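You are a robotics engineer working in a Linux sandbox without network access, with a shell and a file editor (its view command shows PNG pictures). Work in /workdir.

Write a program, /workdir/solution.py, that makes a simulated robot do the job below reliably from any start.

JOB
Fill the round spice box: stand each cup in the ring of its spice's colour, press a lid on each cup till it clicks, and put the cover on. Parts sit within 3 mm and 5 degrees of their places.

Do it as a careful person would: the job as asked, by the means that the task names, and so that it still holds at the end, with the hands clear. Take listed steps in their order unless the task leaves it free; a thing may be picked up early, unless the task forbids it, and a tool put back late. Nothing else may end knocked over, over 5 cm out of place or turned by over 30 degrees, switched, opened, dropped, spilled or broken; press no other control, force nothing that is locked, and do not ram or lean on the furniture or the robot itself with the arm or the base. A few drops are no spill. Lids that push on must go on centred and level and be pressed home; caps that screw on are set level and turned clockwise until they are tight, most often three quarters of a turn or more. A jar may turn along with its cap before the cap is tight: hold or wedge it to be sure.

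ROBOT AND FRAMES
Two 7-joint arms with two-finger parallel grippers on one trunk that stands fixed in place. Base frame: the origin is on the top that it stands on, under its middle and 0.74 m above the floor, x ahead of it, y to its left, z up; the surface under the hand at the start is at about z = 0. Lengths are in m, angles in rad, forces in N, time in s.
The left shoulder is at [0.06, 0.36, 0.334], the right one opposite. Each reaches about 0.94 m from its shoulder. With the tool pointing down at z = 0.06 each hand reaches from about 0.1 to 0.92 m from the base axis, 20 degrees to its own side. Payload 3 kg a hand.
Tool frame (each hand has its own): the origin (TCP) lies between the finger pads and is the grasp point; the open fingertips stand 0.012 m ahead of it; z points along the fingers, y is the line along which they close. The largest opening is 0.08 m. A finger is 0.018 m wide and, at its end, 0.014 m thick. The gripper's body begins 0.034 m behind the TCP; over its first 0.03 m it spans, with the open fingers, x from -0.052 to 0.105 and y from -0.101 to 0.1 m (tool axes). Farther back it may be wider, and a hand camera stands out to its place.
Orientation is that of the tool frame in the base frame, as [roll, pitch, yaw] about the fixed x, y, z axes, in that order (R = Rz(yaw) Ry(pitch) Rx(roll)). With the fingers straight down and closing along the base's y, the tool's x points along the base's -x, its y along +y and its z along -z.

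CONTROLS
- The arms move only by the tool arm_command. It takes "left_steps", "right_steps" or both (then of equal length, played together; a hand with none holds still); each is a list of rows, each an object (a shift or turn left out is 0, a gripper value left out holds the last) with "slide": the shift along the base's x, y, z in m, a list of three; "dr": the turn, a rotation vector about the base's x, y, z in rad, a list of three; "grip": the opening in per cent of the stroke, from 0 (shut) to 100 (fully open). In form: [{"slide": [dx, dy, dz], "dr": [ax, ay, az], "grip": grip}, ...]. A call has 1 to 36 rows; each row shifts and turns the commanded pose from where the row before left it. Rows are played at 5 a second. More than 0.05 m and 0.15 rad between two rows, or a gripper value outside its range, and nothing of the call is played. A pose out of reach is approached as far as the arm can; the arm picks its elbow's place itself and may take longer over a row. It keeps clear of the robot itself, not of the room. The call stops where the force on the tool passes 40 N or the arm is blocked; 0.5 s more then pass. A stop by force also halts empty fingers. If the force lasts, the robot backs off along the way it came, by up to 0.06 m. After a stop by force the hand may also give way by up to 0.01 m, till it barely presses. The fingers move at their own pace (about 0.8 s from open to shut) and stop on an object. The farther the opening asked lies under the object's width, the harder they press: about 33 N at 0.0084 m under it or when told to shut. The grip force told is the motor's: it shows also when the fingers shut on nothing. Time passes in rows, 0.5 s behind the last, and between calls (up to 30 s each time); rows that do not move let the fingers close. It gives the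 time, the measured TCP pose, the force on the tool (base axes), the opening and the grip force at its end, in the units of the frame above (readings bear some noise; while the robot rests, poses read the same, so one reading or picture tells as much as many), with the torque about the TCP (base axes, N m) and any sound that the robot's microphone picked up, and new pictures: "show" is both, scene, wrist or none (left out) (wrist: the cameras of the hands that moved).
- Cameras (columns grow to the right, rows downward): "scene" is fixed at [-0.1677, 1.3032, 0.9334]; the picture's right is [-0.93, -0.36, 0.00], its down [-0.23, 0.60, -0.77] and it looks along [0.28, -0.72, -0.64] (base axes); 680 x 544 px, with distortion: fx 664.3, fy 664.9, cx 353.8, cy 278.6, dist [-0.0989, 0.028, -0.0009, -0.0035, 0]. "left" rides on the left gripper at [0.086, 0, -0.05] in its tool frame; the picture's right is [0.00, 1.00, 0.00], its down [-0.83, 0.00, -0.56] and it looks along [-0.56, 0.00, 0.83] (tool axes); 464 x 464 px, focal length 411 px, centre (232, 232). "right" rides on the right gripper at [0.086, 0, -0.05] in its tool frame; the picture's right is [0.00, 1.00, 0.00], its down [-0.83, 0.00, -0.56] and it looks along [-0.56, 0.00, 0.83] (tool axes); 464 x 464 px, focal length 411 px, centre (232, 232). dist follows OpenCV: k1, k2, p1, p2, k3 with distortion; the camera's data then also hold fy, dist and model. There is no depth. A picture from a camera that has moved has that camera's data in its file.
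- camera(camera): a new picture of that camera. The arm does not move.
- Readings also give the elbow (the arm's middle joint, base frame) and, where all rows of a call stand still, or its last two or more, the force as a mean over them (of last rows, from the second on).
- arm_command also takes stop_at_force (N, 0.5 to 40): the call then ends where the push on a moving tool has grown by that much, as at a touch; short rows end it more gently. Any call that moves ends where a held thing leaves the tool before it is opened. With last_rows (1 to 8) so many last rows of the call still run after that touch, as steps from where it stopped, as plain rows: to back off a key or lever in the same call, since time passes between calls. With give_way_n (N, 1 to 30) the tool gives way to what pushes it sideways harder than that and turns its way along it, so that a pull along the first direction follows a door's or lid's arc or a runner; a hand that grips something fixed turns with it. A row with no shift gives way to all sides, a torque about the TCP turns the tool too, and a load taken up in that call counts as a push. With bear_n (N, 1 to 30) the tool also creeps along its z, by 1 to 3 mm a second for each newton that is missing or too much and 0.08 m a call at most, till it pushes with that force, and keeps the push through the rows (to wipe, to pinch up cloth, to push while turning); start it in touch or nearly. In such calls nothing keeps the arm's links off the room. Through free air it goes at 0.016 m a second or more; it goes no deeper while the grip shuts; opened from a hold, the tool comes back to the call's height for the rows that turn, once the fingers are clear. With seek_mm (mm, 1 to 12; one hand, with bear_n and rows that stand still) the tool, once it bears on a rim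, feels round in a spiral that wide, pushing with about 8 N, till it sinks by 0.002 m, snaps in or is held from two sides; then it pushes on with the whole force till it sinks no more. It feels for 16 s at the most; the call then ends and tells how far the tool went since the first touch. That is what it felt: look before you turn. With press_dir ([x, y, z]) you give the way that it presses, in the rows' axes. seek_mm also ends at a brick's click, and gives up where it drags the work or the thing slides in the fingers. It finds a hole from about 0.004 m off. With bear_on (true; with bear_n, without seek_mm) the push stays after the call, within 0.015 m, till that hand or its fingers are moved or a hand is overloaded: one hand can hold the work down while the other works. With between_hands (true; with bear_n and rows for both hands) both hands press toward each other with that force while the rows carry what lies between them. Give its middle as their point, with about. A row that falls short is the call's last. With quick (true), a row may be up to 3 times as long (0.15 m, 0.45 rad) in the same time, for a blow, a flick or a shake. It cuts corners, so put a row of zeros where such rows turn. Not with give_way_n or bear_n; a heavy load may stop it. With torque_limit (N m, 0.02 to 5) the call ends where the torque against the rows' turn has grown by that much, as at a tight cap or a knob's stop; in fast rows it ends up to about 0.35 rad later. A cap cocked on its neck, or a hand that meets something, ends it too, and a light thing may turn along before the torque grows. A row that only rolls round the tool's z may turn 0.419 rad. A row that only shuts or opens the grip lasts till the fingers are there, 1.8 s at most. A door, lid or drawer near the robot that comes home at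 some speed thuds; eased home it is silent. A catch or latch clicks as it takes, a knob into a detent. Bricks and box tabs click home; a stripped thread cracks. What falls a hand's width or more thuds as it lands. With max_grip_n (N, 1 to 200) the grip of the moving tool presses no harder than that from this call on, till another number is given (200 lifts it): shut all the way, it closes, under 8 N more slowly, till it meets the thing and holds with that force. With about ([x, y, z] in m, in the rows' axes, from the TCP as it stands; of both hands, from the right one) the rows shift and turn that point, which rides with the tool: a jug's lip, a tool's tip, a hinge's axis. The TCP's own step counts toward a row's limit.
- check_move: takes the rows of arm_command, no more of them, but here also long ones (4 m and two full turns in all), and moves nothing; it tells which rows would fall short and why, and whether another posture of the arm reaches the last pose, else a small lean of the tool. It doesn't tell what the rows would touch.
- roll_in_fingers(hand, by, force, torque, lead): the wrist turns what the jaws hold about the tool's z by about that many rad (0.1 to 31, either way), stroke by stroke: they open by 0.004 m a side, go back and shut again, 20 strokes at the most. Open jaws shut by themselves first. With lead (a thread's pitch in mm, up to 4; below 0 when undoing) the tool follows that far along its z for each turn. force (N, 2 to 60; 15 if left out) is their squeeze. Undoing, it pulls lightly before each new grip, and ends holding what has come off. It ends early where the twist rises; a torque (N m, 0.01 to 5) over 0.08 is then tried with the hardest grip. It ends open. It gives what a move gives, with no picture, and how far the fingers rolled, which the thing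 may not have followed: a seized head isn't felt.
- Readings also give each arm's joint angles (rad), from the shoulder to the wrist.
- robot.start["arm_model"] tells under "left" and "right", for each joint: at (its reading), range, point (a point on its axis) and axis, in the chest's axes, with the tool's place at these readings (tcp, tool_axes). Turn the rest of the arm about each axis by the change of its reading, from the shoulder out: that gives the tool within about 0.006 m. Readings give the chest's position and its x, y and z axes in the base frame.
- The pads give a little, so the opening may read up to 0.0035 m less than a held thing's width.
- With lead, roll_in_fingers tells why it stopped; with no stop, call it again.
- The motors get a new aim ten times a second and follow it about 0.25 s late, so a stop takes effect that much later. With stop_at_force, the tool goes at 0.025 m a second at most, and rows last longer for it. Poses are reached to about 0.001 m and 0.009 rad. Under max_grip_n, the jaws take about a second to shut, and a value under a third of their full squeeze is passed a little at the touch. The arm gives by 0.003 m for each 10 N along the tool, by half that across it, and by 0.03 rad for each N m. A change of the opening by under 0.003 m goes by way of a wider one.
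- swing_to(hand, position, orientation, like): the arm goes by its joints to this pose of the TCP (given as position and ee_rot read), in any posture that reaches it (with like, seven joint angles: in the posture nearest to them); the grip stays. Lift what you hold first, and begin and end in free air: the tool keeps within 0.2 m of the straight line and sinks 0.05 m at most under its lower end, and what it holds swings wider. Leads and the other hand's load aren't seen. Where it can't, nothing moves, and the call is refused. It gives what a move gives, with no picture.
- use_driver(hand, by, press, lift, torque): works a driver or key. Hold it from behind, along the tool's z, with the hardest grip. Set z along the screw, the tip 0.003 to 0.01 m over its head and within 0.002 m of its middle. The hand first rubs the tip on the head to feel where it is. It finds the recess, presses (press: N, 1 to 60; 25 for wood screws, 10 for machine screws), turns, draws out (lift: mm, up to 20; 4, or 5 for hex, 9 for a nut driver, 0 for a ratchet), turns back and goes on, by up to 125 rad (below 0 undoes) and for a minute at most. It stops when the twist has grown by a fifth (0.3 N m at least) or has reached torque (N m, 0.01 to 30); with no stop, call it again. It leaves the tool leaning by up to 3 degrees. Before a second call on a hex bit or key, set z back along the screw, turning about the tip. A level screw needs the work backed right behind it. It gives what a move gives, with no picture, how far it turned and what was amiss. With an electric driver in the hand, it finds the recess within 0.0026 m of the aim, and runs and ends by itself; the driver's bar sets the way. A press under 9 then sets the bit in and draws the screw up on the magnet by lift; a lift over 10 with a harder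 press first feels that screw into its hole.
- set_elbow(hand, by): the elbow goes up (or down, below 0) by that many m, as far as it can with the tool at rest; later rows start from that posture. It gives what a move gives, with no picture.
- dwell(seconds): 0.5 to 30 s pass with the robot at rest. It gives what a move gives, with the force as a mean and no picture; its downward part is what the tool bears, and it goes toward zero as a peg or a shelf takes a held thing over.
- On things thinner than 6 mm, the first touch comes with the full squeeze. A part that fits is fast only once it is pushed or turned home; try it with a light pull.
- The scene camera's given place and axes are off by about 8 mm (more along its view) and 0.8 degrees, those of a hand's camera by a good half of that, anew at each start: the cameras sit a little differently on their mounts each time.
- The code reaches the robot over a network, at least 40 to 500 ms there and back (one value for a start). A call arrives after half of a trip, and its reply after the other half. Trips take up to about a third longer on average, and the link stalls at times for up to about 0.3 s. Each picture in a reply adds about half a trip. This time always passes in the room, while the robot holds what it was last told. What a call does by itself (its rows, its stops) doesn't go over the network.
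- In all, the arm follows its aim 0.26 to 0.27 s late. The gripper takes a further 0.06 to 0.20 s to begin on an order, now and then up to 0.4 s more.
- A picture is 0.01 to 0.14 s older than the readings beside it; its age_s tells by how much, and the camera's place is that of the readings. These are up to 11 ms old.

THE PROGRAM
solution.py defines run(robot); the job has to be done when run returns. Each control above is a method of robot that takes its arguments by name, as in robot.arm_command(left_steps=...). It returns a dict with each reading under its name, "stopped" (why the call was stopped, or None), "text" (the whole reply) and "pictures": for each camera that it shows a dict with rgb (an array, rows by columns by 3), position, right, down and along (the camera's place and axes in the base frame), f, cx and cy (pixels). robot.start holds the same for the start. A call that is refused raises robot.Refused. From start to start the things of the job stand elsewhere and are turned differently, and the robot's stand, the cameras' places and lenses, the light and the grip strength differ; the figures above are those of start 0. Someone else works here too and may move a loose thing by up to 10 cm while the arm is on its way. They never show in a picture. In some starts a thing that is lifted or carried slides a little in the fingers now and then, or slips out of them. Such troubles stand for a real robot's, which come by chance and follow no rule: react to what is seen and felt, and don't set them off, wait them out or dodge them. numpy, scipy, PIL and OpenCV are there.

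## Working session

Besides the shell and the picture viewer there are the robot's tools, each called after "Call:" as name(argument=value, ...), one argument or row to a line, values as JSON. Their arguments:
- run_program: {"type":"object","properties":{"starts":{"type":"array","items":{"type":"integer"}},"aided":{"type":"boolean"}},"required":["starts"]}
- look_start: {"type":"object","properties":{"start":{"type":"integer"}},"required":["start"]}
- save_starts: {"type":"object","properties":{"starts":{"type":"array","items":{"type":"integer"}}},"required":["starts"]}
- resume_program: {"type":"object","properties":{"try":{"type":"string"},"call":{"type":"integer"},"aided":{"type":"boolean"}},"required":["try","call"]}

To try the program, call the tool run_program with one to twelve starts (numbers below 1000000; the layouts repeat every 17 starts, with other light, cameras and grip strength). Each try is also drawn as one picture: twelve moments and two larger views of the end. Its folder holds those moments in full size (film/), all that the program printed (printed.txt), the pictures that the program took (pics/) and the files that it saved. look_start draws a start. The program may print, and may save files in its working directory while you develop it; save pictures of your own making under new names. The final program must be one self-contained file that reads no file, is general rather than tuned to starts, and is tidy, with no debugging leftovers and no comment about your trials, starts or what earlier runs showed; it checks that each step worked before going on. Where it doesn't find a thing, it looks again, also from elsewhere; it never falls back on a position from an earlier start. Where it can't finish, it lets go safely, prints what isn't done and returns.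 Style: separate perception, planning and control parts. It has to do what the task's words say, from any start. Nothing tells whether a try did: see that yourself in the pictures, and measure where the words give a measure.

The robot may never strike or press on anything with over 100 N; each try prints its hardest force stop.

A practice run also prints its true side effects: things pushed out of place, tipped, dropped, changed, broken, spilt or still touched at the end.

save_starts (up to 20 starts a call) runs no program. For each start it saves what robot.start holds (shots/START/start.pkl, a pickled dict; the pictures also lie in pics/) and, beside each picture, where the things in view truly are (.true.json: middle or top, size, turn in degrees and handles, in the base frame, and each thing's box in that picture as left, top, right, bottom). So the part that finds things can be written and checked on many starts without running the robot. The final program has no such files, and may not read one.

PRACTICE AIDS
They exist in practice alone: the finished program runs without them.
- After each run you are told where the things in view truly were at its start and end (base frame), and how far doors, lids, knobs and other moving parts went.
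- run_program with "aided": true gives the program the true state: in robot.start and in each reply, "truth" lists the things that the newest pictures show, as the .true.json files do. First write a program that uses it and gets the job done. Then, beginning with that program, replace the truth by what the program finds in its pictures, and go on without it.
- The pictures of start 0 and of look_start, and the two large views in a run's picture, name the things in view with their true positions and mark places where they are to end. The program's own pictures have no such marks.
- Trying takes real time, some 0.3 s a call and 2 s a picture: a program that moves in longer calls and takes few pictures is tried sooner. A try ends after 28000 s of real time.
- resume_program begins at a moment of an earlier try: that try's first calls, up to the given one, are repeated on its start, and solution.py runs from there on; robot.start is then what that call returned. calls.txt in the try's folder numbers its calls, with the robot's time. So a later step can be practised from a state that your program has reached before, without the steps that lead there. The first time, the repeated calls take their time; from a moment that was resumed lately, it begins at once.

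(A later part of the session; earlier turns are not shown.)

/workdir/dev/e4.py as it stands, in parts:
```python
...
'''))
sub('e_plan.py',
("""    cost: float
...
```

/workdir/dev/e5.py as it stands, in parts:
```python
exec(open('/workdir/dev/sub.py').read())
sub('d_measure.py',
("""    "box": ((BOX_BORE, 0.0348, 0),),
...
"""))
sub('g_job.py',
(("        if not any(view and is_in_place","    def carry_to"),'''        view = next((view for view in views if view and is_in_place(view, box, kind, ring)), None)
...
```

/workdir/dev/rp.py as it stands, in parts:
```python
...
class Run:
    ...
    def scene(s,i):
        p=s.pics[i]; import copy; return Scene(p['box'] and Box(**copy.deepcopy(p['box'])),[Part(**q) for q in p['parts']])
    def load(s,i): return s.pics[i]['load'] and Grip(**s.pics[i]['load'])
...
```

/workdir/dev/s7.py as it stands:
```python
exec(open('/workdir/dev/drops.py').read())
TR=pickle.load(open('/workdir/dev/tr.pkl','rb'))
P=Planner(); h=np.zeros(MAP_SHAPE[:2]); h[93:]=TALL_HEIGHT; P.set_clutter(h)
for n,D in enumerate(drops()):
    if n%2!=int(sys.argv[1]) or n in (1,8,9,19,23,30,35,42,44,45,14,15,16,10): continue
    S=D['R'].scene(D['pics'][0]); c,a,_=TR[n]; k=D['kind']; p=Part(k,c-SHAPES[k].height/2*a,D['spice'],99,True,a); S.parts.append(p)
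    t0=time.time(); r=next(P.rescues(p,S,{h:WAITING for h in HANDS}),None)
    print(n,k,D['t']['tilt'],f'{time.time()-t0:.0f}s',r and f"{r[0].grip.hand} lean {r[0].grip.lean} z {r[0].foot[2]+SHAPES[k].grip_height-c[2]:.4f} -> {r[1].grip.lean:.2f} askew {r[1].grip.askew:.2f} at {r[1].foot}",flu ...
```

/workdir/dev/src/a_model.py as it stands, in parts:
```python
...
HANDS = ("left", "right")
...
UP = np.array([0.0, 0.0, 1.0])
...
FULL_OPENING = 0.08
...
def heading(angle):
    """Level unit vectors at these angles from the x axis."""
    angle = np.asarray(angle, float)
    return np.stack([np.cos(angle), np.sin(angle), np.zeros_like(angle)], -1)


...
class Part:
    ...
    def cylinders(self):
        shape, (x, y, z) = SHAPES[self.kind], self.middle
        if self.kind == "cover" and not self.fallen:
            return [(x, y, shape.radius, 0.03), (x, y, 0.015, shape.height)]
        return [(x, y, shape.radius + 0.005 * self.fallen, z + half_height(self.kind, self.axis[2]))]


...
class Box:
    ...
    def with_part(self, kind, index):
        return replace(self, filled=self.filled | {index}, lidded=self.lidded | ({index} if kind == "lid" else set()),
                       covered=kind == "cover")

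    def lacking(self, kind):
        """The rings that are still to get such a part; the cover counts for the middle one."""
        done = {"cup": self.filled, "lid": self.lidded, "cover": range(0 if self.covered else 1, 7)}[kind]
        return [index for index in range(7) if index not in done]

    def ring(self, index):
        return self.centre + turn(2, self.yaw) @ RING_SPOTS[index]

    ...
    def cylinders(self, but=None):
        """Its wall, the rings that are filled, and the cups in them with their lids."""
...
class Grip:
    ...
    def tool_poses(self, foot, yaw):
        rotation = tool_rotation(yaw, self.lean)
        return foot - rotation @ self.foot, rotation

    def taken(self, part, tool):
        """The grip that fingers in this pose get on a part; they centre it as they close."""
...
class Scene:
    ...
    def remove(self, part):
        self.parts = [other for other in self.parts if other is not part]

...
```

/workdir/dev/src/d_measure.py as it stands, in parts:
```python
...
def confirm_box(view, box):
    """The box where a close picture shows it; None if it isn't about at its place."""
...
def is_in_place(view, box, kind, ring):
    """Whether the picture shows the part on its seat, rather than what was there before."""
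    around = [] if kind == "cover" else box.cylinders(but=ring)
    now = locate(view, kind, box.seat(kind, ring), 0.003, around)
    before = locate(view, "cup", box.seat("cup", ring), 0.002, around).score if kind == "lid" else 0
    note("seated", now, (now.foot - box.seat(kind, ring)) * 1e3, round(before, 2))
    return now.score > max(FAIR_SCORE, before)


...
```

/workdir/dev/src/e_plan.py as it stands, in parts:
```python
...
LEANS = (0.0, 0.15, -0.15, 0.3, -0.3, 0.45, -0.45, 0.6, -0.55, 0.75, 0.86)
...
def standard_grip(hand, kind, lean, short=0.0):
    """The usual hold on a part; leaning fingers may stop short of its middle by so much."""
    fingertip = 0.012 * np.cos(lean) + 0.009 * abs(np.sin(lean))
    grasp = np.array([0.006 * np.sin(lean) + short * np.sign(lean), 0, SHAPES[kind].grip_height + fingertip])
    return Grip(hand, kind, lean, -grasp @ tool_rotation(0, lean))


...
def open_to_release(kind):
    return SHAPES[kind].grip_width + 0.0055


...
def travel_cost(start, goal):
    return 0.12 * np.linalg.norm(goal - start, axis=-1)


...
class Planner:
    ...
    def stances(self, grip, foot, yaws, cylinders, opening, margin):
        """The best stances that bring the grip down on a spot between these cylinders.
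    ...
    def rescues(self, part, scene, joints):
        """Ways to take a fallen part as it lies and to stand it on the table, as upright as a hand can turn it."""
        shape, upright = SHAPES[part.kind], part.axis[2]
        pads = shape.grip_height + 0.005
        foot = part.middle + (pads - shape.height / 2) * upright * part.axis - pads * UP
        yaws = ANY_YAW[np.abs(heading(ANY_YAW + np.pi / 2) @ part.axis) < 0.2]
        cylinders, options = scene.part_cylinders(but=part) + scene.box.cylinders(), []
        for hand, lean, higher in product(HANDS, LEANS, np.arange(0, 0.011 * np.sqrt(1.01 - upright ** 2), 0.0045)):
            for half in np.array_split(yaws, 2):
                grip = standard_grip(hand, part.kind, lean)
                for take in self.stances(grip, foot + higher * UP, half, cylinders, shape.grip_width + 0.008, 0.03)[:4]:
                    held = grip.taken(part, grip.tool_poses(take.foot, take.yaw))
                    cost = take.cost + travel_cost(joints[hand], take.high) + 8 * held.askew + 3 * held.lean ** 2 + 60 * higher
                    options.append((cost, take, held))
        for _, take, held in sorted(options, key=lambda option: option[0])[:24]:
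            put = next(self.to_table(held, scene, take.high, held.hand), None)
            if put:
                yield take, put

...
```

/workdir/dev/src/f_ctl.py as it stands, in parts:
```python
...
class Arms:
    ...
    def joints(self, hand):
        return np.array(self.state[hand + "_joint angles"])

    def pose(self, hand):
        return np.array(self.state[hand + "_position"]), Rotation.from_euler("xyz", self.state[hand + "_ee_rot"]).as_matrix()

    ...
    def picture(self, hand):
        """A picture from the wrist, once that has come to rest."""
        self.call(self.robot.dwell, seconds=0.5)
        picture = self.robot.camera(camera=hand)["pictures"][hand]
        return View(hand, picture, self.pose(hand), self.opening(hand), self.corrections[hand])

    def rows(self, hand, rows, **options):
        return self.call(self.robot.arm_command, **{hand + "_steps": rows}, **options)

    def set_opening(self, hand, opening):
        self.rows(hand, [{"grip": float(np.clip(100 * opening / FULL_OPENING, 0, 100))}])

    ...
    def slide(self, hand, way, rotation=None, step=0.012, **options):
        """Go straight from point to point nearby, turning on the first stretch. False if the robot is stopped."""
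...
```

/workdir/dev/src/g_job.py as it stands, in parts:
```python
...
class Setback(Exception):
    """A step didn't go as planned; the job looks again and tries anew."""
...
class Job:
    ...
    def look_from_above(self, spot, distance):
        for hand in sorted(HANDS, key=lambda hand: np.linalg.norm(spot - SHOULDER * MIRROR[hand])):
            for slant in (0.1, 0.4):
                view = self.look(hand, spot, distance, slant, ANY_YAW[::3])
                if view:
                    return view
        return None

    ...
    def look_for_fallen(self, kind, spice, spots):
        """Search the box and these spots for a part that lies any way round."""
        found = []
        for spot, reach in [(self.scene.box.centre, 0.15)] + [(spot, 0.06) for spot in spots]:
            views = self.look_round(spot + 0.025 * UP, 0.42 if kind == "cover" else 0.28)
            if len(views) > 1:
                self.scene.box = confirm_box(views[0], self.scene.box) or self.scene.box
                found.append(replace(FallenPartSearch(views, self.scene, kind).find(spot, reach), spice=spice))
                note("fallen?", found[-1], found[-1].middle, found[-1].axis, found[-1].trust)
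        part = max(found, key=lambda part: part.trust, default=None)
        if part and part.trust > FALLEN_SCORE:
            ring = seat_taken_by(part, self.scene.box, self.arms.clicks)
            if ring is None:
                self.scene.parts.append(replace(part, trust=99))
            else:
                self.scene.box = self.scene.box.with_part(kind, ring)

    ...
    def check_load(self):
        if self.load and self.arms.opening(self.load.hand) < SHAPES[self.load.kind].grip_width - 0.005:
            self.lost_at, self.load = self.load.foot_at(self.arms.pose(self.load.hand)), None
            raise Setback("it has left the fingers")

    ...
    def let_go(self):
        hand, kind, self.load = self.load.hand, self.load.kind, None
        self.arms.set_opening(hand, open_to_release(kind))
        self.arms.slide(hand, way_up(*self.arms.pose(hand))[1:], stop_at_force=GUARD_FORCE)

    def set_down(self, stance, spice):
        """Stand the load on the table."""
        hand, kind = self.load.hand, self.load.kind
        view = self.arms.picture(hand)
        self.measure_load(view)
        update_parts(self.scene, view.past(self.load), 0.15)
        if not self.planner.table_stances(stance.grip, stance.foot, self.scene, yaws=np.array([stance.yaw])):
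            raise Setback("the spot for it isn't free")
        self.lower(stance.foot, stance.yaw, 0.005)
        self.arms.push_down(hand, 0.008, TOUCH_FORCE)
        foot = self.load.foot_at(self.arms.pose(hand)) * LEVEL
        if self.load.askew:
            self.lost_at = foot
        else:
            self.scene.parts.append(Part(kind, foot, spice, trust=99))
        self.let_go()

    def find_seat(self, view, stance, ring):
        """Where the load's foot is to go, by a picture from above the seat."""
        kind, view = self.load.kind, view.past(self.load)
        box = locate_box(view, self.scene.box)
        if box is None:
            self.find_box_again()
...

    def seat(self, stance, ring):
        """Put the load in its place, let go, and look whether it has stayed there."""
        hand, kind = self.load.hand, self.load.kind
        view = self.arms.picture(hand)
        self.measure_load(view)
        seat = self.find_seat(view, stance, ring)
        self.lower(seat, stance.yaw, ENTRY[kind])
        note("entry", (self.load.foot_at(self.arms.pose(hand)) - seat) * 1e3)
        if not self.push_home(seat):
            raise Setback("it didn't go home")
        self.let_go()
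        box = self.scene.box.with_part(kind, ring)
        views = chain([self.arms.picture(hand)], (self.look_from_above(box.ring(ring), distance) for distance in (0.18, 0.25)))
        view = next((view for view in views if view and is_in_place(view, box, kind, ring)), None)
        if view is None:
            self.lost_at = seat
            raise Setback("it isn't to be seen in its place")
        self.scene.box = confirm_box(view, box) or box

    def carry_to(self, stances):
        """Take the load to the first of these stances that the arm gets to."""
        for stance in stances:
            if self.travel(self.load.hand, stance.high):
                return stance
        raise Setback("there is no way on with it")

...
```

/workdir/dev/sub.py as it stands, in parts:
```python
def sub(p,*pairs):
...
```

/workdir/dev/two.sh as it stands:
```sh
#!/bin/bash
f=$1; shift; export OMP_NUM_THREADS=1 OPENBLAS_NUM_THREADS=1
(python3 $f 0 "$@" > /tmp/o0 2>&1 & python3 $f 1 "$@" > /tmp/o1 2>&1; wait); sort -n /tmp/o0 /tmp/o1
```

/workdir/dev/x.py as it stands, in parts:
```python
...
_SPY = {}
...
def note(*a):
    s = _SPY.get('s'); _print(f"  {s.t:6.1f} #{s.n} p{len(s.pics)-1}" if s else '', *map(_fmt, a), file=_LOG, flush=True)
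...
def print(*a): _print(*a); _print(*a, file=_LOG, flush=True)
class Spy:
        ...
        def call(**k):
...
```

```bash
cd /workdir/dev; cat > /tmp/t.py <<'E'
exec(open('/workdir/dev/sub.py').read())
sub('e_plan.py',(("        for hand, lean, higher in product(","        for _, take, held in sorted"),'''        raises = np.arange(0, 0.011 * np.sqrt(1.01 - upright ** 2), 0.0045)
        for hand, lean, higher, spare, half in product(HANDS, LEANS, raises, (0.014, 0.005), np.array_split(yaws, 2)):
            grip = standard_grip(hand, part.kind, lean)
            for take in self.stances(grip, foot + higher * UP, half, cylinders, shape.grip_width + spare, 0.03)[:4]:
                held = grip.taken(part, grip.tool_poses(take.foot, take.yaw))
                awkward = 10 * held.askew ** 2 + 3 * held.lean ** 2 + 2 * lean ** 2 + 80 * higher - 100 * spare
                options.append((take.cost + travel_cost(joints[hand], take.high) + awkward, take, held))
'''))
sub('g_job.py',(("        self.let_go()\n        box = self.scene.box.with_part","    def carry_to"),'''        self.let_go()
        self.check_seated(kind, ring)
        if ring in self.scene.box.lacking(kind):
            self.lost_at = seat
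            raise Setback("it isn't to be seen in its place")

'''),
("    def seat(self, stance, ring):",'''    def check_seated(self, hand, kind, ring):
        """Count the part as fitted if pictures show it on its seat. It takes several to tell whether the cover is level."""
        if kind == "cover":
            return self.look_for_fallen(kind, "", [])
        box = self.scene.box.with_part(kind, ring)
        views = chain([self.arms.picture(hand)], (self.look_from_above(box.ring(ring), distance) for distance in (0.18, 0.25)))
        view = next((view for view in views if view and is_in_place(view, box, kind, ring)), None)
        if view:
            self.scene.box = confirm_box(view, box) or box

    def seat(self, stance, ring):'''),
("self.check_seated(kind, ring)","self.check_seated(hand, kind, ring)"),
("0.42 if kind == \"cover\" else 0.28","0.33 if kind == \"cover\" else 0.28"))
sub('d_measure.py',("""    around = [] if kind == "cover" else box.cylinders(but=ring)
""","""    around = box.cylinders(but=ring)
"""))
E
python3 /tmp/t.py; ./two.sh s7.py | cut -c1-70 | awk 'NR%2==0 || /None/'
cat > e3.py <<'E'

import zlib
_seat = Job.seat
def _dropping_seat(self, stance, ring):
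    if not hasattr(self, 'rng'):
        self.rng = np.random.default_rng(zlib.crc32(self.arms.robot.start['pictures']['scene']['rgb'].tobytes()))
        self.todo = {('cup', int(r)) for r in self.rng.choice(7, 2, False)} | {('lid', int(r)) for r in self.rng.choice(7, 1, False)} | {('cover', 0)}
    kind, hand, RNG = self.load.kind, self.load.hand, self.rng
    if (kind, ring) not in self.todo: return _seat(self, stance, ring)
    self.todo.remove((kind, ring)); g = float(100 * open_to_release(kind) / FULL_OPENING); d = heading(RNG.uniform(0, 6.3))
    mode = RNG.choice(['cocked', 'cocked', 'off'] if kind == 'cover' else ['still', 'moving', 'moving', 'low'])
    if mode == 'still': self.arms.rows(hand, [{'grip': g}])
    elif mode == 'moving':
        self.arms.slide(hand, [self.arms.pose(hand)[0] - 0.06 * d])
        self.arms.rows(hand, [{'slide': (0.02 * d).tolist(), 'grip': g}] + [{'slide': (0.02 * d).tolist()}] * 2)
    else:
        off = {'low': 0.01, 'cocked': RNG.uniform(0.004, 0.008), 'off': RNG.uniform(0.02, 0.15)}[mode]
        self.arms.slide(hand, [self.arms.pose(hand)[0] + off * d - (0.045 if mode != 'cocked' else 0.058) * UP]); self.arms.rows(hand, [{'grip': g}])
        self.arms.slide(hand, [self.arms.pose(hand)[0] + 0.05 * UP])
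    self.arms.call(self.arms.robot.dwell, seconds=1.0); self.arms.set_opening(hand, 0)
    note('INJECT', kind, ring, mode); print('INJECT', kind, ring, mode)
    self.check_load()
Job.seat = _dropping_seat
_lff = Job.look_for_fallen
def _lff2(self, kind, spice, spots):
    _lff(self, kind, spice, spots)
    T = {str(t['centre']): t for p in _SPY['s'].pics[-4:] for t in p['truth'] or [] if t['name'].endswith(kind) and spice in t['name']}
    note('truth', [(t['centre'], t['tilt']) for t in T.values() if kind != 'lid' or t['tilt'] > 1 or t['centre'][2] > 0.01][:8], 'box', self.scene.box.centre)
Job.look_for_fallen = _lff2
E
./build.sh dev/x.py dev/e3.py
```

```text
2 cup 93 3s left lean 0.86 z -0.0005 -> -0.50 askew 0.26 at [0.5  0.24
4 cup 164 2s right lean -0.55 z 0.0034 -> 0.80 askew 1.54 at [0.44 0.1
6 cup 102 3s right lean -0.55 z -0.0001 -> 0.80 askew 0.43 at [ 0.52 -
11 lid 29 2s right lean 0.45 z 0.0004 -> -0.04 askew 0.00 at [0.22 0. 
13 lid 8 3s right lean -0.15 z -0.0038 -> 0.01 askew 0.00 at [0.5  0.0
18 cup 0 6s right lean 0.0 z 0.0040 -> 0.01 askew 0.00 at [0.52 0.06 0
21 cup 59 5s right lean 0.45 z -0.0026 -> -0.50 askew 0.07 at [ 0.52 -
24 cup 90 3s right lean 0.86 z -0.0050 -> -0.50 askew 0.21 at [0.26 0.
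26 lid 104 1s None
28 lid 0 2s right lean -0.3 z -0.0038 -> -0.30 askew 0.00 at [0.42 0.1
31 cup 22 2s right lean -0.15 z 0.0028 -> 0.21 askew 0.00 at [0.5  0.0
33 cup 0 6s right lean 0.0 z 0.0040 -> -0.00 askew 0.00 at [0.22 0.2  
36 cup 81 2s right lean 0.75 z -0.0048 -> -0.50 askew 0.16 at [0.22 0.
38 cup 18 3s left lean -0.15 z 0.0031 -> 0.17 askew 0.00 at [ 0.2 -0.2
40 cup 21 2s right lean 0.15 z 0.0028 -> -0.23 askew 0.00 at [0.3  0.0
43 cup 94 1s None
47 lid 101 1s None
49 lid 15 4s left lean 0.15 z -0.0039 -> -0.05 askew 0.00 at [ 0.16 -0
1939 solution.py
```

Call:
run_program(
  starts=[1,5,10,11,13,2,3,4,6,7,8,9],
  aided=true,
)

```text
start 1: the program ran to its end; ended at 2278 s after 1214 calls; force stops 0; side effects: none; picture: runs/022_start1/film.png
truly, at the start (base frame, m): round spice box middle [0.334, 0.009, 0.018], turned -92.0 degrees; salt cup middle [0.285, -0.212, 0.02], turned -39.0 degrees; turmeric cup middle [0.235, -0.377, 0.02], turned 62.0 degrees; chilli cup middle [0.121, -0.244, 0.02], turned 61.0 degrees; cardamom cup middle [0.495, -0.046, 0.02], turned -175.0 degrees; pepper cup middle [0.126, -0.065, 0.02], turned -103.0 degrees; coriander cup middle [0.513, 0.087, 0.02], turned -146.0 degrees; cinnamon cup middle [0.515, -0.17, 0.02], turned -116.0 degrees; box cover middle [0.426, 0.269, 0.028], turned 89.0 degrees; cup lid middle [0.206, -0.213, 0.006], turned -169.0 degrees; cup lid middle [0.453, -0.273, 0.006], turned 86.0 degrees; cup lid middle [0.234, 0.365, 0.006], turned -11.0 degrees; cup lid middle [0.121, 0.077, 0.006], turned 10.0 degrees; cup lid middle [0.247, 0.269, 0.006], turned 180.0 degrees; cup lid middle [0.326, 0.458, 0.006], turned -128.0 degrees; cup lid middle [0.037, 0.156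, 0.006], turned -89.0 degrees
truly, at the end (base frame, m): round spice box middle [0.334, 0.009, 0.018], turned -92.0 degrees; salt cup middle [0.335, 0.009, 0.024], turned -25.0 degrees; turmeric cup middle [0.28, 0.044, 0.024], turned 79.0 degrees; chilli cup middle [0.277, -0.021, 0.024], turned -85.0 degrees; cardamom cup middle [0.332, -0.054, 0.024], turned -86.0 degrees; pepper cup middle [0.388, -0.024, 0.024], turned -68.0 degrees; coriander cup middle [0.389, 0.039, 0.024], turned -100.0 degrees; cinnamon cup middle [0.335, 0.074, 0.024], turned -13.0 degrees; box cover middle [0.426, 0.269, 0.028], turned 89.0 degrees; cup lid middle [0.28, 0.044, 0.043], turned 147.0 degrees; cup lid middle [0.335, 0.009, 0.043], turned 136.0 degrees; cup lid middle [0.3, -0.002, 0.039], turned 93.0 degrees; cup lid middle [0.388, -0.024, 0.043], turned -28.0 degrees; cup lid middle [0.335, 0.074, 0.043], turned 126.0 degrees; cup lid middle [0.389, 0.039, 0.043], turned 95.0 degrees; cup lid middle [0.439, -0.161, 0.006], turned -41.0 degrees
coriander cup: it didn't go home
INJECT cup 3 moving
cinnamon cup: it has left the fingers
INJECT cup 5 moving
chilli cup: it has left the fingers
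chilli cup: it has left the fingers
chilli cup: it isn't where it was seen
INJECT lid 1 moving
lid: it has left the fingers
lid: it met something on the way down
lid: it met something on the way down
lid: the box or the hold isn't as planned
lid: it met something on the way down
lid: it met something on the way down
lid: the box or the hold isn't as planned
lid: it met something on the way down
lid: it met something on the way down
lid: it met something on the way down
lid: it met something on the way down
lid: it met something on the way down
lid: it met something on the way down
lid: it met something on the way down
lid: it met something on the way down
lid: it met something on the way down
lid: it met something on the way down
lid: it met something on the way down
lid: the box or the hold isn't as planned
lid: it met something on the way down
lid: it met something on the way down
lid: it met something on the way down
lid: it met something on the way down
lid: it met something on the way down
lid: it met something on the way down
lid: it met something on the way down
lid: it met something on the way down
lid: it met something on the way down
lid: it met something on the way down
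lid: it met something on the way down
lid: it met something on the way down
lid: it met something on the way down
lid: it met something on the way down
lid: it met something on the way down
lid: it met something on the way down
lid: it met something on the way down
lid: it met something on the way down
lid: it met something on the way down
lid: it met something on the way down
lid: it met something on the way down
lid: it met something on the way down
lid: it met something on the way down
Not fitted: the chilli lid, the cardamom lid, the cover.
real 3788 cpu 464

start 5: the program ran to its end; ended at 958 s after 478 calls; force stops 0; side effects: none; picture: runs/022_start5/film.png
truly, at the start (base frame, m): round spice box middle [0.335, 0.44, 0.018], turned -90.0 degrees; salt cup middle [0.456, 0.1, 0.02], turned -79.0 degrees; turmeric cup middle [0.363, 0.241, 0.02], turned -161.0 degrees; chilli cup middle [0.105, 0.106, 0.02], turned -159.0 degrees; cardamom cup middle [0.294, 0.08, 0.02], turned 149.0 degrees; pepper cup middle [0.181, 0.483, 0.02], turned -94.0 degrees; coriander cup middle [0.152, 0.233, 0.02], turned -118.0 degrees; cinnamon cup middle [0.502, 0.329, 0.02], turned 27.0 degrees; box cover middle [0.425, 0.678, 0.028], turned 93.0 degrees; cup lid middle [0.502, 0.469, 0.006], turned 57.0 degrees; cup lid middle [0.464, 0.213, 0.006], turned -164.0 degrees; cup lid middle [0.053, 0.596, 0.006], turned -15.0 degrees; cup lid middle [0.27, 0.225, 0.006], turned -87.0 degrees; cup lid middle [0.174, 0.615, 0.006], turned -110.0 degrees; cup lid middle [0.12, 0.764, 0.006], turned 25.0 degrees; cup lid middle [0.341, 0.853, 0.006], turned 25.0 degrees
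truly, at the end (base frame, m): round spice box middle [0.332, 0.439, 0.018], turned -91.0 degrees; salt cup middle [0.331, 0.439, 0.024], turned 160.0 degrees; turmeric cup middle [0.277, 0.471, 0.024], turned -154.0 degrees; chilli cup middle [0.277, 0.408, 0.024], turned 72.0 degrees; cardamom cup middle [0.332, 0.375, 0.024], turned 21.0 degrees; pepper cup middle [0.386, 0.406, 0.024], turned 175.0 degrees; coriander cup middle [0.433, 0.542, 0.02], turned -15.0 degrees; cinnamon cup middle [0.333, 0.503, 0.024], turned -79.0 degrees; box cover middle [0.425, 0.678, 0.028], turned 93.0 degrees; cup lid middle [0.502, 0.469, 0.006], turned 57.0 degrees; cup lid middle [0.464, 0.213, 0.006], turned -164.0 degrees; cup lid middle [0.27, 0.225, 0.006], turned -87.0 degrees; cup lid middle [0.174, 0.615, 0.006], turned -110.0 degrees; cup lid middle [0.341, 0.853, 0.006], turned 25.0 degrees
INJECT cup 0 moving
salt cup: it has left the fingers
pepper cup: it isn't where it was seen
INJECT cup 6 moving
coriander cup: it has left the fingers
coriander cup: none is found within reach
coriander cup: none is found within reach
coriander cup: none is found within reach
Not fitted: the coriander cup, the salt lid, the cinnamon lid, the turmeric lid, the chilli lid, the cardamom lid, the pepper lid, the coriander lid, the cover.
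real 1603 cpu 215

start 10: the program ran to its end; ended at 2242 s after 1218 calls; force stops 0; side effects: none; picture: runs/022_start10/film.png
truly, at the start (base frame, m): round spice box middle [0.335, 0.04, 0.018], turned -90.0 degrees; salt cup middle [0.093, -0.143, 0.02], turned -38.0 degrees; turmeric cup middle [0.495, -0.067, 0.02], turned -49.0 degrees; chilli cup middle [0.4, -0.184, 0.02], turned -127.0 degrees; pepper cup middle [0.183, -0.121, 0.02], turned -81.0 degrees; coriander cup middle [0.208, -0.207, 0.02], turned 116.0 degrees; cinnamon cup middle [0.171, -0.018, 0.02], turned 106.0 degrees; box cover middle [0.406, 0.312, 0.028], turned 88.0 degrees; cup lid middle [0.497, 0.053, 0.006], turned 130.0 degrees; cup lid middle [0.545, -0.225, 0.006], turned 179.0 degrees; cup lid middle [0.095, 0.236, 0.006], turned 47.0 degrees; cup lid middle [0.149, 0.1, 0.006], turned -113.0 degrees; cup lid middle [0.21, 0.381, 0.006], turned -9.0 degrees; cup lid middle [0.163, 0.475, 0.006], turned -76.0 degrees; cup lid middle [0.187, 0.204, 0.006], turned 15.0 degrees; leaflet middle [0.657, 0.062, 0.133], turned -92.0 degrees
truly, at the end (base frame, m): round spice box middle [0.334, 0.041, 0.018], turned -90.0 degrees; salt cup middle [0.335, 0.04, 0.024], turned -6.0 degrees; turmeric cup middle [0.278, 0.073, 0.024], turned -57.0 degrees; chilli cup middle [0.279, 0.01, 0.024], turned -52.0 degrees; cardamom cup middle [0.335, -0.023, 0.024], turned 21.0 degrees; pepper cup middle [0.389, 0.01, 0.024], turned 1.0 degrees; coriander cup middle [0.389, 0.073, 0.024], turned -121.0 degrees; cinnamon cup middle [0.334, 0.105, 0.024], turned 167.0 degrees; box cover middle [0.326, 0.052, 0.058], turned 74.0 degrees; cup lid middle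 [0.335, 0.04, 0.043], turned 99.0 degrees; cup lid middle [0.334, 0.105, 0.043], turned -121.0 degrees; cup lid middle [0.389, 0.01, 0.043], turned 99.0 degrees; cup lid middle [0.279, 0.01, 0.043], turned -151.0 degrees; cup lid middle [0.389, 0.073, 0.043], turned 174.0 degrees; cup lid middle [0.335, -0.023, 0.043], turned -165.0 degrees; cup lid middle [0.278, 0.073, 0.043], turned 0.0 degrees
INJECT cup 0 moving
salt cup: it has left the fingers
INJECT cup 1 moving
coriander cup: it has left the fingers
coriander cup: it met something on the way down
coriander cup: it met something on the way down
coriander cup: it met something on the way down
coriander cup: it met something on the way down
coriander cup: it met something on the way down
putting it aside: it met something on the way down
putting it aside: it met something on the way down
putting it aside: it met something on the way down
INJECT lid 1 moving
lid: it has left the fingers
INJECT cover 0 cocked
cover: it has left the fingers
cover: none is found within reach
cover: none is found within reach
cover: none is found within reach
Not fitted: the cover.
real 3530 cpu 538

start 11: the program ran to its end; ended at 2236 s after 1146 calls; force stops 0; side effects: none; picture: runs/022_start11/film.png
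truly, at the start (base frame, m): round spice box middle [0.336, 0.128, 0.018], turned -90.0 degrees; salt cup middle [0.294, -0.112, 0.02], turned -175.0 degrees; turmeric cup middle [0.179, -0.243, 0.02], turned -169.0 degrees; chilli cup middle [0.246, -0.046, 0.02], turned -89.0 degrees; cardamom cup middle [0.421, -0.031, 0.02], turned -86.0 degrees; pepper cup middle [0.308, -0.207, 0.02], turned -14.0 degrees; coriander cup middle [0.405, -0.104, 0.02], turned 87.0 degrees; cinnamon cup middle [0.554, -0.173, 0.02], turned 146.0 degrees; box cover middle [0.398, 0.371, 0.028], turned 94.0 degrees; cup lid middle [0.171, -0.106, 0.006], turned -92.0 degrees; cup lid middle [0.466, -0.208, 0.006], turned -95.0 degrees; cup lid middle [0.138, 0.217, 0.006], turned -69.0 degrees; cup lid middle [0.18, 0.13, 0.006], turned -21.0 degrees; cup lid middle [0.199, 0.408, 0.006], turned 110.0 degrees; cup lid middle [0.192, 0.3, 0.006], turned 159.0 degrees; cup lid middle [0.246, 0.57, 0.006], turned -76.0 degrees
truly, at the end (base frame, m): round spice box middle [0.336, 0.128, 0.018], turned -91.0 degrees; salt cup middle [0.335, 0.128, 0.024], turned -48.0 degrees; turmeric cup middle [0.28, 0.161, 0.024], turned -98.0 degrees; chilli cup middle [0.28, 0.098, 0.024], turned 65.0 degrees; cardamom cup middle [0.335, 0.064, 0.024], turned -89.0 degrees; pepper cup middle [0.391, 0.096, 0.024], turned 40.0 degrees; coriander cup middle [0.391, 0.159, 0.024], turned 102.0 degrees; cinnamon cup middle [0.336, 0.192, 0.024], turned -84.0 degrees; box cover middle [0.398, 0.371, 0.028], turned 94.0 degrees; cup lid middle [0.336, 0.192, 0.043], turned 117.0 degrees; cup lid middle [0.335, 0.128, 0.043], turned -29.0 degrees; cup lid middle [0.287, 0.073, 0.029], turned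 4.0 degrees; cup lid middle [0.28, 0.161, 0.043], turned -14.0 degrees; cup lid middle [0.335, 0.064, 0.043], turned -175.0 degrees; cup lid middle [0.391, 0.096, 0.043], turned 151.0 degrees; cup lid middle [0.391, 0.159, 0.043], turned 148.0 degrees
INJECT cup 0 low
salt cup: it has left the fingers
cinnamon cup: it has left the fingers
INJECT cup 3 moving
chilli cup: it has left the fingers
chilli cup: it met something on the way down
cardamom cup: it has left the fingers
pepper cup: it isn't where it was seen
INJECT lid 3 low
lid: it has left the fingers
lid: it met something on the way down
lid: it met something on the way down
lid: the box or the hold isn't as planned
lid: it met something on the way down
lid: it met something on the way down
lid: none is found within reach
lid: none is found within reach
Not fitted: the chilli lid, the cover.
real 3687 cpu 595

start 13: the program ran to its end; ended at 2649 s after 1324 calls; force stops 0; side effects: none; picture: runs/022_start13/film.png
truly, at the start (base frame, m): round spice box middle [0.329, 0.453, 0.018], turned -91.0 degrees; salt cup middle [0.514, 0.03, 0.02], turned 152.0 degrees; turmeric cup middle [0.397, 0.252, 0.02], turned 90.0 degrees; chilli cup middle [0.531, 0.29, 0.02], turned 112.0 degrees; cardamom cup middle [0.283, 0.206, 0.02], turned -99.0 degrees; coriander cup middle [0.529, 0.182, 0.02], turned 68.0 degrees; cinnamon cup middle [0.431, 0.034, 0.02], turned -125.0 degrees; box cover middle [0.4, 0.698, 0.028], turned 90.0 degrees; cup lid middle [0.148, 0.16, 0.006], turned -1.0 degrees; cup lid middle [0.378, 0.164, 0.006], turned -154.0 degrees; cup lid middle [0.292, 0.867, 0.006], turned -30.0 degrees; cup lid middle [0.2, 0.661, 0.006], turned 162.0 degrees;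 cup lid middle [0.094, 0.529, 0.006], turned 81.0 degrees; cup lid middle [0.174, 0.745, 0.006], turned -54.0 degrees; cup lid middle [0.03, 0.724, 0.006], turned -69.0 degrees; curry powder box middle [0.035, 1.02, 0.01], turned -86.0 degrees
truly, at the end (base frame, m): round spice box middle [0.33, 0.455, 0.018], turned -91.0 degrees; salt cup middle [0.329, 0.455, 0.024], turned 171.0 degrees; turmeric cup middle [0.275, 0.487, 0.024], turned 103.0 degrees; chilli cup middle [0.274, 0.424, 0.024], turned -71.0 degrees; cardamom cup middle [0.33, 0.391, 0.024], turned -51.0 degrees; pepper cup middle [0.385, 0.422, 0.024], turned 13.0 degrees; coriander cup middle [0.385, 0.486, 0.024], turned 82.0 degrees; cinnamon cup middle [0.33, 0.519, 0.024], turned -51.0 degrees; box cover middle [0.4, 0.698, 0.028], turned 90.0 degrees; cup lid middle [0.385, 0.422, 0.043], turned 37.0 degrees; cup lid middle [0.379, 0.518, 0.03], turned -137.0 degrees; cup lid middle [0.274, 0.424, 0.043], turned -63.0 degrees; cup lid middle [0.33, 0.519, 0.043], turned 137.0 degrees; cup lid middle [0.329, 0.455, 0.043], turned 14.0 degrees; cup lid middle [0.275, 0.487, 0.043], turned -145.0 degrees; cup lid middle [0.33, 0.391, 0.043], turned -174.0 degrees
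turmeric cup: it has left the fingers
INJECT cup 4 still
chilli cup: it has left the fingers
chilli cup: it has left the fingers
chilli cup: it has left the fingers
INJECT cup 5 low
cardamom cup: it has left the fingers
INJECT lid 0 moving
lid: it has left the fingers
lid: it has left the fingers
lid: none is found within reach
lid: none is found within reach
lid: none is found within reach
Not fitted: the coriander lid, the cover.
real 3978 cpu 701

start 2: the program ran to its end; ended at 1731 s after 932 calls; force stops 0; side effects: none; picture: runs/022_start2/film.png
truly, at the start (base frame, m): round spice box middle [0.367, -0.062, 0.018], turned -86.0 degrees; salt cup middle [0.377, -0.319, 0.02], turned 112.0 degrees; turmeric cup middle [0.304, -0.473, 0.02], turned -118.0 degrees; chilli cup middle [0.253, -0.227, 0.02], turned -108.0 degrees; cardamom cup middle [0.46, -0.224, 0.02], turned 55.0 degrees; pepper cup middle [0.163, -0.163, 0.02], turned 45.0 degrees; coriander cup middle [0.281, -0.343, 0.02], turned 4.0 degrees; cinnamon cup middle [0.474, -0.432, 0.02], turned 141.0 degrees; box cover middle [0.41, 0.195, 0.028], turned 84.0 degrees; cup lid middle [0.355, -0.229, 0.006], turned 24.0 degrees; cup lid middle [0.074, -0.224, 0.006], turned 38.0 degrees; cup lid middle [0.202, 0.061, 0.006], turned 115.0 degrees; cup lid middle [0.198, -0.022, 0.006], turned -145.0 degrees; cup lid middle [0.47, 0.355, 0.006], turned 178.0 degrees; cup lid middle [0.051, 0.148, 0.006], turned 49.0 degrees; cup lid middle [0.148, 0.264, 0.006], turned 161.0 degrees
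truly, at the end (base frame, m): round spice box middle [0.367, -0.062, 0.018], turned -86.0 degrees; salt cup middle [0.367, -0.063, 0.024], turned 96.0 degrees; turmeric cup middle [0.311, -0.033, 0.024], turned -40.0 degrees; chilli cup middle [0.314, -0.097, 0.024], turned -112.0 degrees; cardamom cup middle [0.371, -0.126, 0.024], turned 14.0 degrees; pepper cup middle [0.425, -0.091, 0.024], turned 110.0 degrees; coriander cup middle [0.421, -0.027, 0.024], turned 78.0 degrees; cinnamon cup middle [0.362, 0.002, 0.024], turned -135.0 degrees; box cover middle [0.41, 0.195, 0.028], turned 84.0 degrees; cup lid middle [0.367, -0.063, 0.043], turned 64.0 degrees; cup lid middle [0.311, -0.033, 0.043], turned -129.0 degrees; cup lid middle [0.425, -0.091, 0.043], turned 105.0 degrees; cup lid middle [0.314, -0.097, 0.043], turned -67.0 degrees; cup lid middle [0.371, -0.126, 0.043], turned 121.0 degrees; cup lid middle [0.378, -0.016, 0.034], turned 3.0 degrees; cup lid middle [0.421, -0.027, 0.043], turned -112.0 degrees
INJECT cup 0 moving
salt cup: it has left the fingers
INJECT cup 4 moving
coriander cup: it has left the fingers
INJECT lid 5 still
lid: it has left the fingers
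lid: it met something on the way down
lid: the box or the hold isn't as planned
lid: it met something on the way down
lid: it met something on the way down
lid: it met something on the way down
lid: none is found within reach
lid: none is found within reach
Not fitted: the cinnamon lid, the cover.
real 2913 cpu 423

start 3: the program ran to its end; ended at 2293 s after 1164 calls; force stops 0; side effects: none; picture: runs/022_start3/film.png
truly, at the start (base frame, m): round spice box middle [0.339, 0.336, 0.018], turned -3.0 degrees; salt cup middle [0.283, -0.066, 0.02], turned -137.0 degrees; turmeric cup middle [0.147, 0.17, 0.02], turned 173.0 degrees; chilli cup middle [0.326, 0.045, 0.02], turned 156.0 degrees; cardamom cup middle [0.339, 0.162, 0.02], turned -91.0 degrees; pepper cup middle [0.189, -0.086, 0.02], turned -157.0 degrees; coriander cup middle [0.504, 0.264, 0.02], turned 130.0 degrees; cinnamon cup middle [0.404, 0.08, 0.02], turned -75.0 degrees; box cover middle [0.385, 0.597, 0.028], turned 91.0 degrees; cup lid middle [0.195, 0.048, 0.006], turned 48.0 degrees; cup lid middle [0.448, 0.168, 0.006], turned 71.0 degrees; cup lid middle [0.22, 0.509, 0.006], turned -138.0 degrees; cup lid middle [0.515, 0.396, 0.006], turned -86.0 degrees; cup lid middle [0.354, 0.755, 0.006], turned 8.0 degrees; cup lid middle [0.194, 0.64, 0.006], turned -169.0 degrees; cup lid middle [0.134, 0.738, 0.006], turned 61.0 degrees
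truly, at the end (base frame, m): round spice box middle [0.339, 0.336, 0.018], turned -3.0 degrees; salt cup middle [0.338, 0.335, 0.024], turned 157.0 degrees; turmeric cup middle [0.304, 0.282, 0.024], turned 152.0 degrees; chilli cup middle [0.367, 0.28, 0.024], turned -10.0 degrees; cardamom cup middle [0.402, 0.332, 0.024], turned -17.0 degrees; pepper cup middle [0.372, 0.389, 0.024], turned 5.0 degrees; coriander cup middle [0.309, 0.393, 0.024], turned -133.0 degrees; cinnamon cup middle [0.274, 0.338, 0.024], turned -167.0 degrees; box cover middle [0.308, 0.323, 0.059], turned -91.0 degrees; cup lid middle [0.274, 0.338, 0.043], turned 16.0 degrees; cup lid middle [0.338, 0.335, 0.043], turned 80.0 degrees; cup lid middle [0.304, 0.282, 0.043], turned 89.0 degrees; cup lid middle [0.309, 0.393, 0.043], turned 7.0 degrees; cup lid middle [0.367, 0.28, 0.043], turned -122.0 degrees; cup lid middle [0.402, 0.332, 0.043], turned 100.0 degrees; cup lid middle [0.372, 0.389, 0.043], turned -39.0 degrees
INJECT cup 2 low
cinnamon cup: it has left the fingers
cinnamon cup: none is found within reach
INJECT cup 4 moving
chilli cup: it has left the fingers
INJECT lid 1 still
lid: it has left the fingers
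cover: things aren't placed as they were
cover: things aren't placed as they were
INJECT cover 0 off
cover: it has left the fingers
cover: none is found within reach
cover: none is found within reach
cover: none is found within reach
Not fitted: the cover.
real 3474 cpu 532

start 4: the program ran to its end; ended at 1587 s after 859 calls; force stops 0; side effects: none; picture: runs/022_start4/film.png
truly, at the start (base frame, m): round spice box middle [0.422, 0.237, 0.018], turned -11.0 degrees; salt cup middle [0.252, -0.182, 0.02], turned 158.0 degrees; turmeric cup middle [0.187, -0.016, 0.02], turned -23.0 degrees; chilli cup middle [0.063, 0.155, 0.02], turned -58.0 degrees; cardamom cup middle [0.234, 0.076, 0.02], turned 113.0 degrees; pepper cup middle [0.105, 0.001, 0.02], turned -170.0 degrees; cinnamon cup middle [0.488, 0.057, 0.02], turned -166.0 degrees; box cover middle [0.358, 0.519, 0.028], turned 86.0 degrees; cup lid middle [0.339, 0.042, 0.006], turned 59.0 degrees; cup lid middle [0.306, -0.101, 0.006], turned -60.0 degrees; cup lid middle [0.18, 0.444, 0.006], turned 96.0 degrees; cup lid middle [0.193, 0.255, 0.006], turned -88.0 degrees; cup lid middle [0.418, 0.696, 0.006], turned 129.0 degrees; leaflet middle [0.667, 0.258, 0.133], turned -90.0 degrees; narrow sleeve middle [0.41, -0.28, 0.036], turned 90.0 degrees; steel post middle [0.33, -0.29, 0.072], turned 90.0 degrees
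truly, at the end (base frame, m): round spice box middle [0.422, 0.238, 0.018], turned -11.0 degrees; salt cup middle [0.422, 0.238, 0.024], turned 110.0 degrees; turmeric cup middle [0.38, 0.19, 0.024], turned -12.0 degrees; chilli cup middle [0.443, 0.177, 0.024], turned -158.0 degrees; cardamom cup middle [0.484, 0.226, 0.024], turned 102.0 degrees; pepper cup middle [0.463, 0.286, 0.024], turned 52.0 degrees; coriander cup middle [0.401, 0.297, 0.024], turned 144.0 degrees; cinnamon cup middle [0.36, 0.25, 0.024], turned 160.0 degrees; box cover middle [0.359, 0.519, 0.028], turned 86.0 degrees; cup lid middle [0.422, 0.238, 0.043], turned 71.0 degrees; cup lid middle [0.484, 0.226, 0.043], turned 14.0 degrees; cup lid middle [0.401, 0.297, 0.043], turned 10.0 degrees; cup lid middle [0.418, 0.27, 0.041], turned -162.0 degrees; cup lid middle [0.38, 0.19, 0.043], turned -6.0 degrees; cup lid middle [0.36, 0.25, 0.043], turned -158.0 degrees; cup lid middle [0.443, 0.177, 0.043], turned 20.0 degrees
INJECT cup 2 still
cinnamon cup: it has left the fingers
INJECT cup 4 still
chilli cup: it has left the fingers
lid: it isn't where it was seen
INJECT lid 1 still
lid: it has left the fingers
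lid: none is found within reach
lid: none is found within reach
lid: none is found within reach
Not fitted: the pepper lid, the cover.
real 2481 cpu 394

start 6: the program ran to its end; ended at 2576 s after 1157 calls; force stops 0; side effects: none; picture: runs/022_start6/film.png
truly, at the start (base frame, m): round spice box middle [0.335, -0.063, 0.018], turned -85.0 degrees; salt cup middle [0.346, -0.231, 0.02], turned -131.0 degrees; turmeric cup middle [0.506, -0.082, 0.02], turned -71.0 degrees; chilli cup middle [0.106, -0.009, 0.02], turned 76.0 degrees; cardamom cup middle [0.325, -0.352, 0.02], turned -88.0 degrees; pepper cup middle [0.265, -0.255, 0.02], turned 62.0 degrees; coriander cup middle [0.434, -0.248, 0.02], turned 99.0 degrees; cinnamon cup middle [0.475, -0.345, 0.02], turned 153.0 degrees; box cover middle [0.414, 0.179, 0.028], turned 91.0 degrees; cup lid middle [0.482, -0.448, 0.006], turned 170.0 degrees; cup lid middle [0.329, -0.496, 0.006], turned 128.0 degrees; cup lid middle [0.137, 0.105, 0.006], turned 100.0 degrees; cup lid middle [0.244, 0.119, 0.006], turned -51.0 degrees; cup lid middle [0.07, 0.217, 0.006], turned 144.0 degrees; leaflet middle [0.654, -0.098, 0.133], turned -89.0 degrees; narrow sleeve middle [0.41, -0.58, 0.036], turned 90.0 degrees
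truly, at the end (base frame, m): round spice box middle [0.335, -0.063, 0.018], turned -85.0 degrees; salt cup middle [0.336, -0.063, 0.024], turned -129.0 degrees; chilli cup middle [0.283, -0.099, 0.024], turned 75.0 degrees; cardamom cup middle [0.34, -0.126, 0.024], turned -63.0 degrees; pepper cup middle [0.392, -0.091, 0.024], turned 97.0 degrees; box cover middle [0.335, -0.063, 0.054], turned -65.0 degrees; cup lid middle [0.336, -0.063, 0.043], turned -3.0 degrees; cup lid middle [0.283, -0.099, 0.043], turned 51.0 degrees; cup lid middle [0.34, -0.126, 0.043], turned 127.0 degrees; cup lid middle [0.392, -0.091, 0.043], turned -51.0 degrees; cup lid middle [0.277, -0.036, 0.043], turned 178.0 degrees
truly, parts that move: brown mailer right lid wing turns from 90 (shut) to 0 (open) degrees: 0 at the start, 0 to 0 on the way, 0 at the end
coriander cup: it isn't where it was seen
INJECT cup 2 still
cinnamon cup: it has left the fingers
INJECT cup 4 moving
chilli cup: it has left the fingers
cardamom cup: it has left the fingers
INJECT lid 3 moving
lid: it has left the fingers
lid: it has left the fingers
INJECT cover 0 off
cover: it has left the fingers
cover: it isn't to be seen in its place
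cover: none is found within reach
cover: none is found within reach
cover: none is found within reach
Not fitted: the cover.
real 3705 cpu 521

start 7: the program ran to its end; ended at 2585 s after 1299 calls; force stops 0; side effects: none; picture: runs/022_start7/film.png
truly, at the start (base frame, m): round spice box middle [0.323, 0.347, 0.018], turned -91.0 degrees; salt cup middle [0.523, -0.014, 0.02], turned -27.0 degrees; turmeric cup middle [0.18, -0.071, 0.02], turned 13.0 degrees; pepper cup middle [0.387, 0.141, 0.02], turned 111.0 degrees; coriander cup middle [0.448, 0.049, 0.02], turned 173.0 degrees; cinnamon cup middle [0.478, 0.262, 0.02], turned -9.0 degrees; box cover middle [0.4, 0.598, 0.028], turned 90.0 degrees; cup lid middle [0.101, 0.058, 0.006], turned -105.0 degrees; cup lid middle [0.148, 0.475, 0.006], turned -132.0 degrees; cup lid middle [0.134, 0.619, 0.006], turned -113.0 degrees; cup lid middle [0.473, 0.753, 0.006], turned 168.0 degrees; cup lid middle [0.175, 0.72, 0.006], turned 68.0 degrees; cup lid middle [0.36, 0.759, 0.006], turned 119.0 degrees; leaflet middle [0.654, 0.355, 0.133], turned -92.0 degrees
truly, at the end (base frame, m): round spice box middle [0.324, 0.348, 0.018], turned -91.0 degrees; salt cup middle [0.323, 0.349, 0.024], turned 5.0 degrees; turmeric cup middle [0.269, 0.381, 0.024], turned -168.0 degrees; chilli cup middle [0.268, 0.319, 0.024], turned -34.0 degrees; cardamom cup middle [0.323, 0.286, 0.024], turned 53.0 degrees; pepper cup middle [0.379, 0.316, 0.024], turned 156.0 degrees; coriander cup middle [0.38, 0.379, 0.024], turned -131.0 degrees; cinnamon cup middle [0.324, 0.412, 0.024], turned 57.0 degrees; box cover middle [0.323, 0.348, 0.054], turned 156.0 degrees; cup lid middle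 [0.268, 0.319, 0.043], turned -166.0 degrees; cup lid middle [0.323, 0.349, 0.043], turned 167.0 degrees; cup lid middle [0.269, 0.381, 0.043], turned 150.0 degrees; cup lid middle [0.323, 0.286, 0.043], turned 72.0 degrees; cup lid middle [0.38, 0.379, 0.043], turned 134.0 degrees; cup lid middle [0.324, 0.412, 0.043], turned -99.0 degrees; cup lid middle [0.379, 0.316, 0.043], turned -2.0 degrees
INJECT cup 0 still
salt cup: it has left the fingers
INJECT cup 1 moving
turmeric cup: it has left the fingers
INJECT lid 6 low
lid: it has left the fingers
INJECT cover 0 off
cover: it has left the fingers
cover: it isn't to be seen in its place
cover: none is found within reach
cover: none is found within reach
cover: none is found within reach
Not fitted: the cover.
real 3890 cpu 630

start 8: the program ran to its end; ended at 1958 s after 1018 calls; force stops 0; side effects: none; picture: runs/022_start8/film.png
truly, at the start (base frame, m): round spice box middle [0.335, -0.06, 0.018], turned -90.0 degrees; salt cup middle [0.249, -0.285, 0.02], turned 42.0 degrees; turmeric cup middle [0.197, -0.419, 0.02], turned -65.0 degrees; chilli cup middle [0.49, -0.183, 0.02], turned 9.0 degrees; cardamom cup middle [0.335, -0.304, 0.02], turned 102.0 degrees; pepper cup middle [0.466, -0.38, 0.02], turned 99.0 degrees; coriander cup middle [0.312, -0.209, 0.02], turned 85.0 degrees; cinnamon cup middle [0.476, -0.257, 0.02], turned 180.0 degrees; box cover middle [0.409, 0.194, 0.028], turned 86.0 degrees; cup lid middle [0.169, -0.23, 0.006], turned -15.0 degrees; cup lid middle [0.315, -0.433, 0.006], turned -49.0 degrees; cup lid middle [0.168, 0.133, 0.006], turned 113.0 degrees; cup lid middle [0.129, -0.085, 0.006], turned -69.0 degrees; cup lid middle [0.249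, 0.388, 0.006], turned 11.0 degrees; cup lid middle [0.245, 0.293, 0.006], turned 99.0 degrees; cup lid middle [0.171, 0.27, 0.006], turned 11.0 degrees
truly, at the end (base frame, m): round spice box middle [0.335, -0.06, 0.018], turned -90.0 degrees; salt cup middle [0.334, -0.06, 0.024], turned 72.0 degrees; turmeric cup middle [0.281, -0.028, 0.024], turned 49.0 degrees; chilli cup middle [0.28, -0.091, 0.024], turned 17.0 degrees; cardamom cup middle [0.334, -0.123, 0.024], turned 125.0 degrees; pepper cup middle [0.39, -0.092, 0.024], turned 153.0 degrees; coriander cup middle [0.389, -0.027, 0.024], turned -176.0 degrees; cinnamon cup middle [0.334, 0.003, 0.024], turned -105.0 degrees; box cover middle [0.362, -0.022, 0.057], turned -46.0 degrees; cup lid middle [0.334, -0.123, 0.043], turned 23.0 degrees; cup lid middle [0.39, -0.092, 0.043], turned 58.0 degrees; cup lid middle [0.389, -0.027, 0.043], turned 76.0 degrees; cup lid middle [0.28, -0.091, 0.043], turned -47.0 degrees; cup lid middle [0.334, -0.06, 0.043], turned 65.0 degrees; cup lid middle [0.281, -0.028, 0.043], turned -163.0 degrees; cup lid middle [0.334, 0.003, 0.043], turned 49.0 degrees
INJECT cup 1 still
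chilli cup: it has left the fingers
chilli cup: it holds another spice
INJECT cup 2 still
cardamom cup: it has left the fingers
INJECT lid 5 still
lid: it has left the fingers
INJECT cover 0 off
cover: it has left the fingers
cover: none is found within reach
cover: none is found within reach
cover: none is found within reach
Not fitted: the cover.
real 3221 cpu 502

start 9: the program ran to its end; ended at 1002 s after 479 calls; force stops 0; side effects: none; picture: runs/022_start9/film.png
truly, at the start (base frame, m): round spice box middle [0.323, 0.35, 0.018], turned -83.0 degrees; salt cup middle [0.211, -0.013, 0.02], turned -165.0 degrees; turmeric cup middle [0.377, 0.034, 0.02], turned 149.0 degrees; chilli cup middle [0.371, 0.173, 0.02], turned 176.0 degrees; cardamom cup middle [0.274, 0.069, 0.02], turned 73.0 degrees; pepper cup middle [0.044, 0.176, 0.02], turned 148.0 degrees; coriander cup middle [0.484, 0.439, 0.02], turned 175.0 degrees; cinnamon cup middle [0.492, 0.14, 0.02], turned -70.0 degrees; box cover middle [0.419, 0.597, 0.028], turned 91.0 degrees; cup lid middle [0.475, -0.006, 0.006], turned -78.0 degrees; cup lid middle [0.247, 0.186, 0.006], turned -6.0 degrees; cup lid middle [0.257, 0.571, 0.006], turned 13.0 degrees; cup lid middle [0.132, 0.208, 0.006], turned -81.0 degrees; narrow sleeve middle [0.41, -0.18, 0.036], turned 90.0 degrees; steel post middle [0.33, -0.19, 0.072], turned 90.0 degrees; steel post middle [0.33, -0.25, 0.072], turned 90.0 degrees
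truly, at the end (base frame, m): round spice box middle [0.323, 0.35, 0.018], turned -83.0 degrees; salt cup middle [0.329, 0.353, 0.033], turned -27.0 degrees; turmeric cup middle [0.265, 0.376, 0.024], turned 96.0 degrees; chilli cup middle [0.272, 0.312, 0.024], turned 146.0 degrees; cardamom cup middle [0.27, 0.135, 0.02], turned -71.0 degrees; pepper cup middle [0.382, 0.326, 0.024], turned 50.0 degrees; coriander cup middle [0.374, 0.389, 0.024], turned 69.0 degrees; cinnamon cup middle [0.315, 0.413, 0.024], turned 4.0 degrees; box cover middle [0.419, 0.597, 0.028], turned 91.0 degrees; cup lid middle [0.475, -0.006, 0.006], turned -78.0 degrees; cup lid middle [0.23, 0.172, 0.006], turned -23.0 degrees; cup lid middle [0.132, 0.208, 0.006], turned -81.0 degrees
truly, parts that move: brown mailer right inner wall turns from 90 (shut) to 0 (open) degrees: 0 at the start, 0 to 0 on the way, 0 at the end
salt cup: it has left the fingers
INJECT cup 0 still
salt cup: it has left the fingers
salt cup: none is found within reach
cardamom cup: it has left the fingers
INJECT cup 6 moving
cardamom cup: it has left the fingers
cardamom cup: none is found within reach
salt cup: none is found within reach
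cardamom cup: none is found within reach
salt cup: none is found within reach
cardamom cup: none is found within reach
Not fitted: the salt cup, the cardamom cup, the salt lid, the pepper lid, the coriander lid, the cinnamon lid, the turmeric lid, the chilli lid, the cardamom lid, the cover.
real 1812 cpu 284
```

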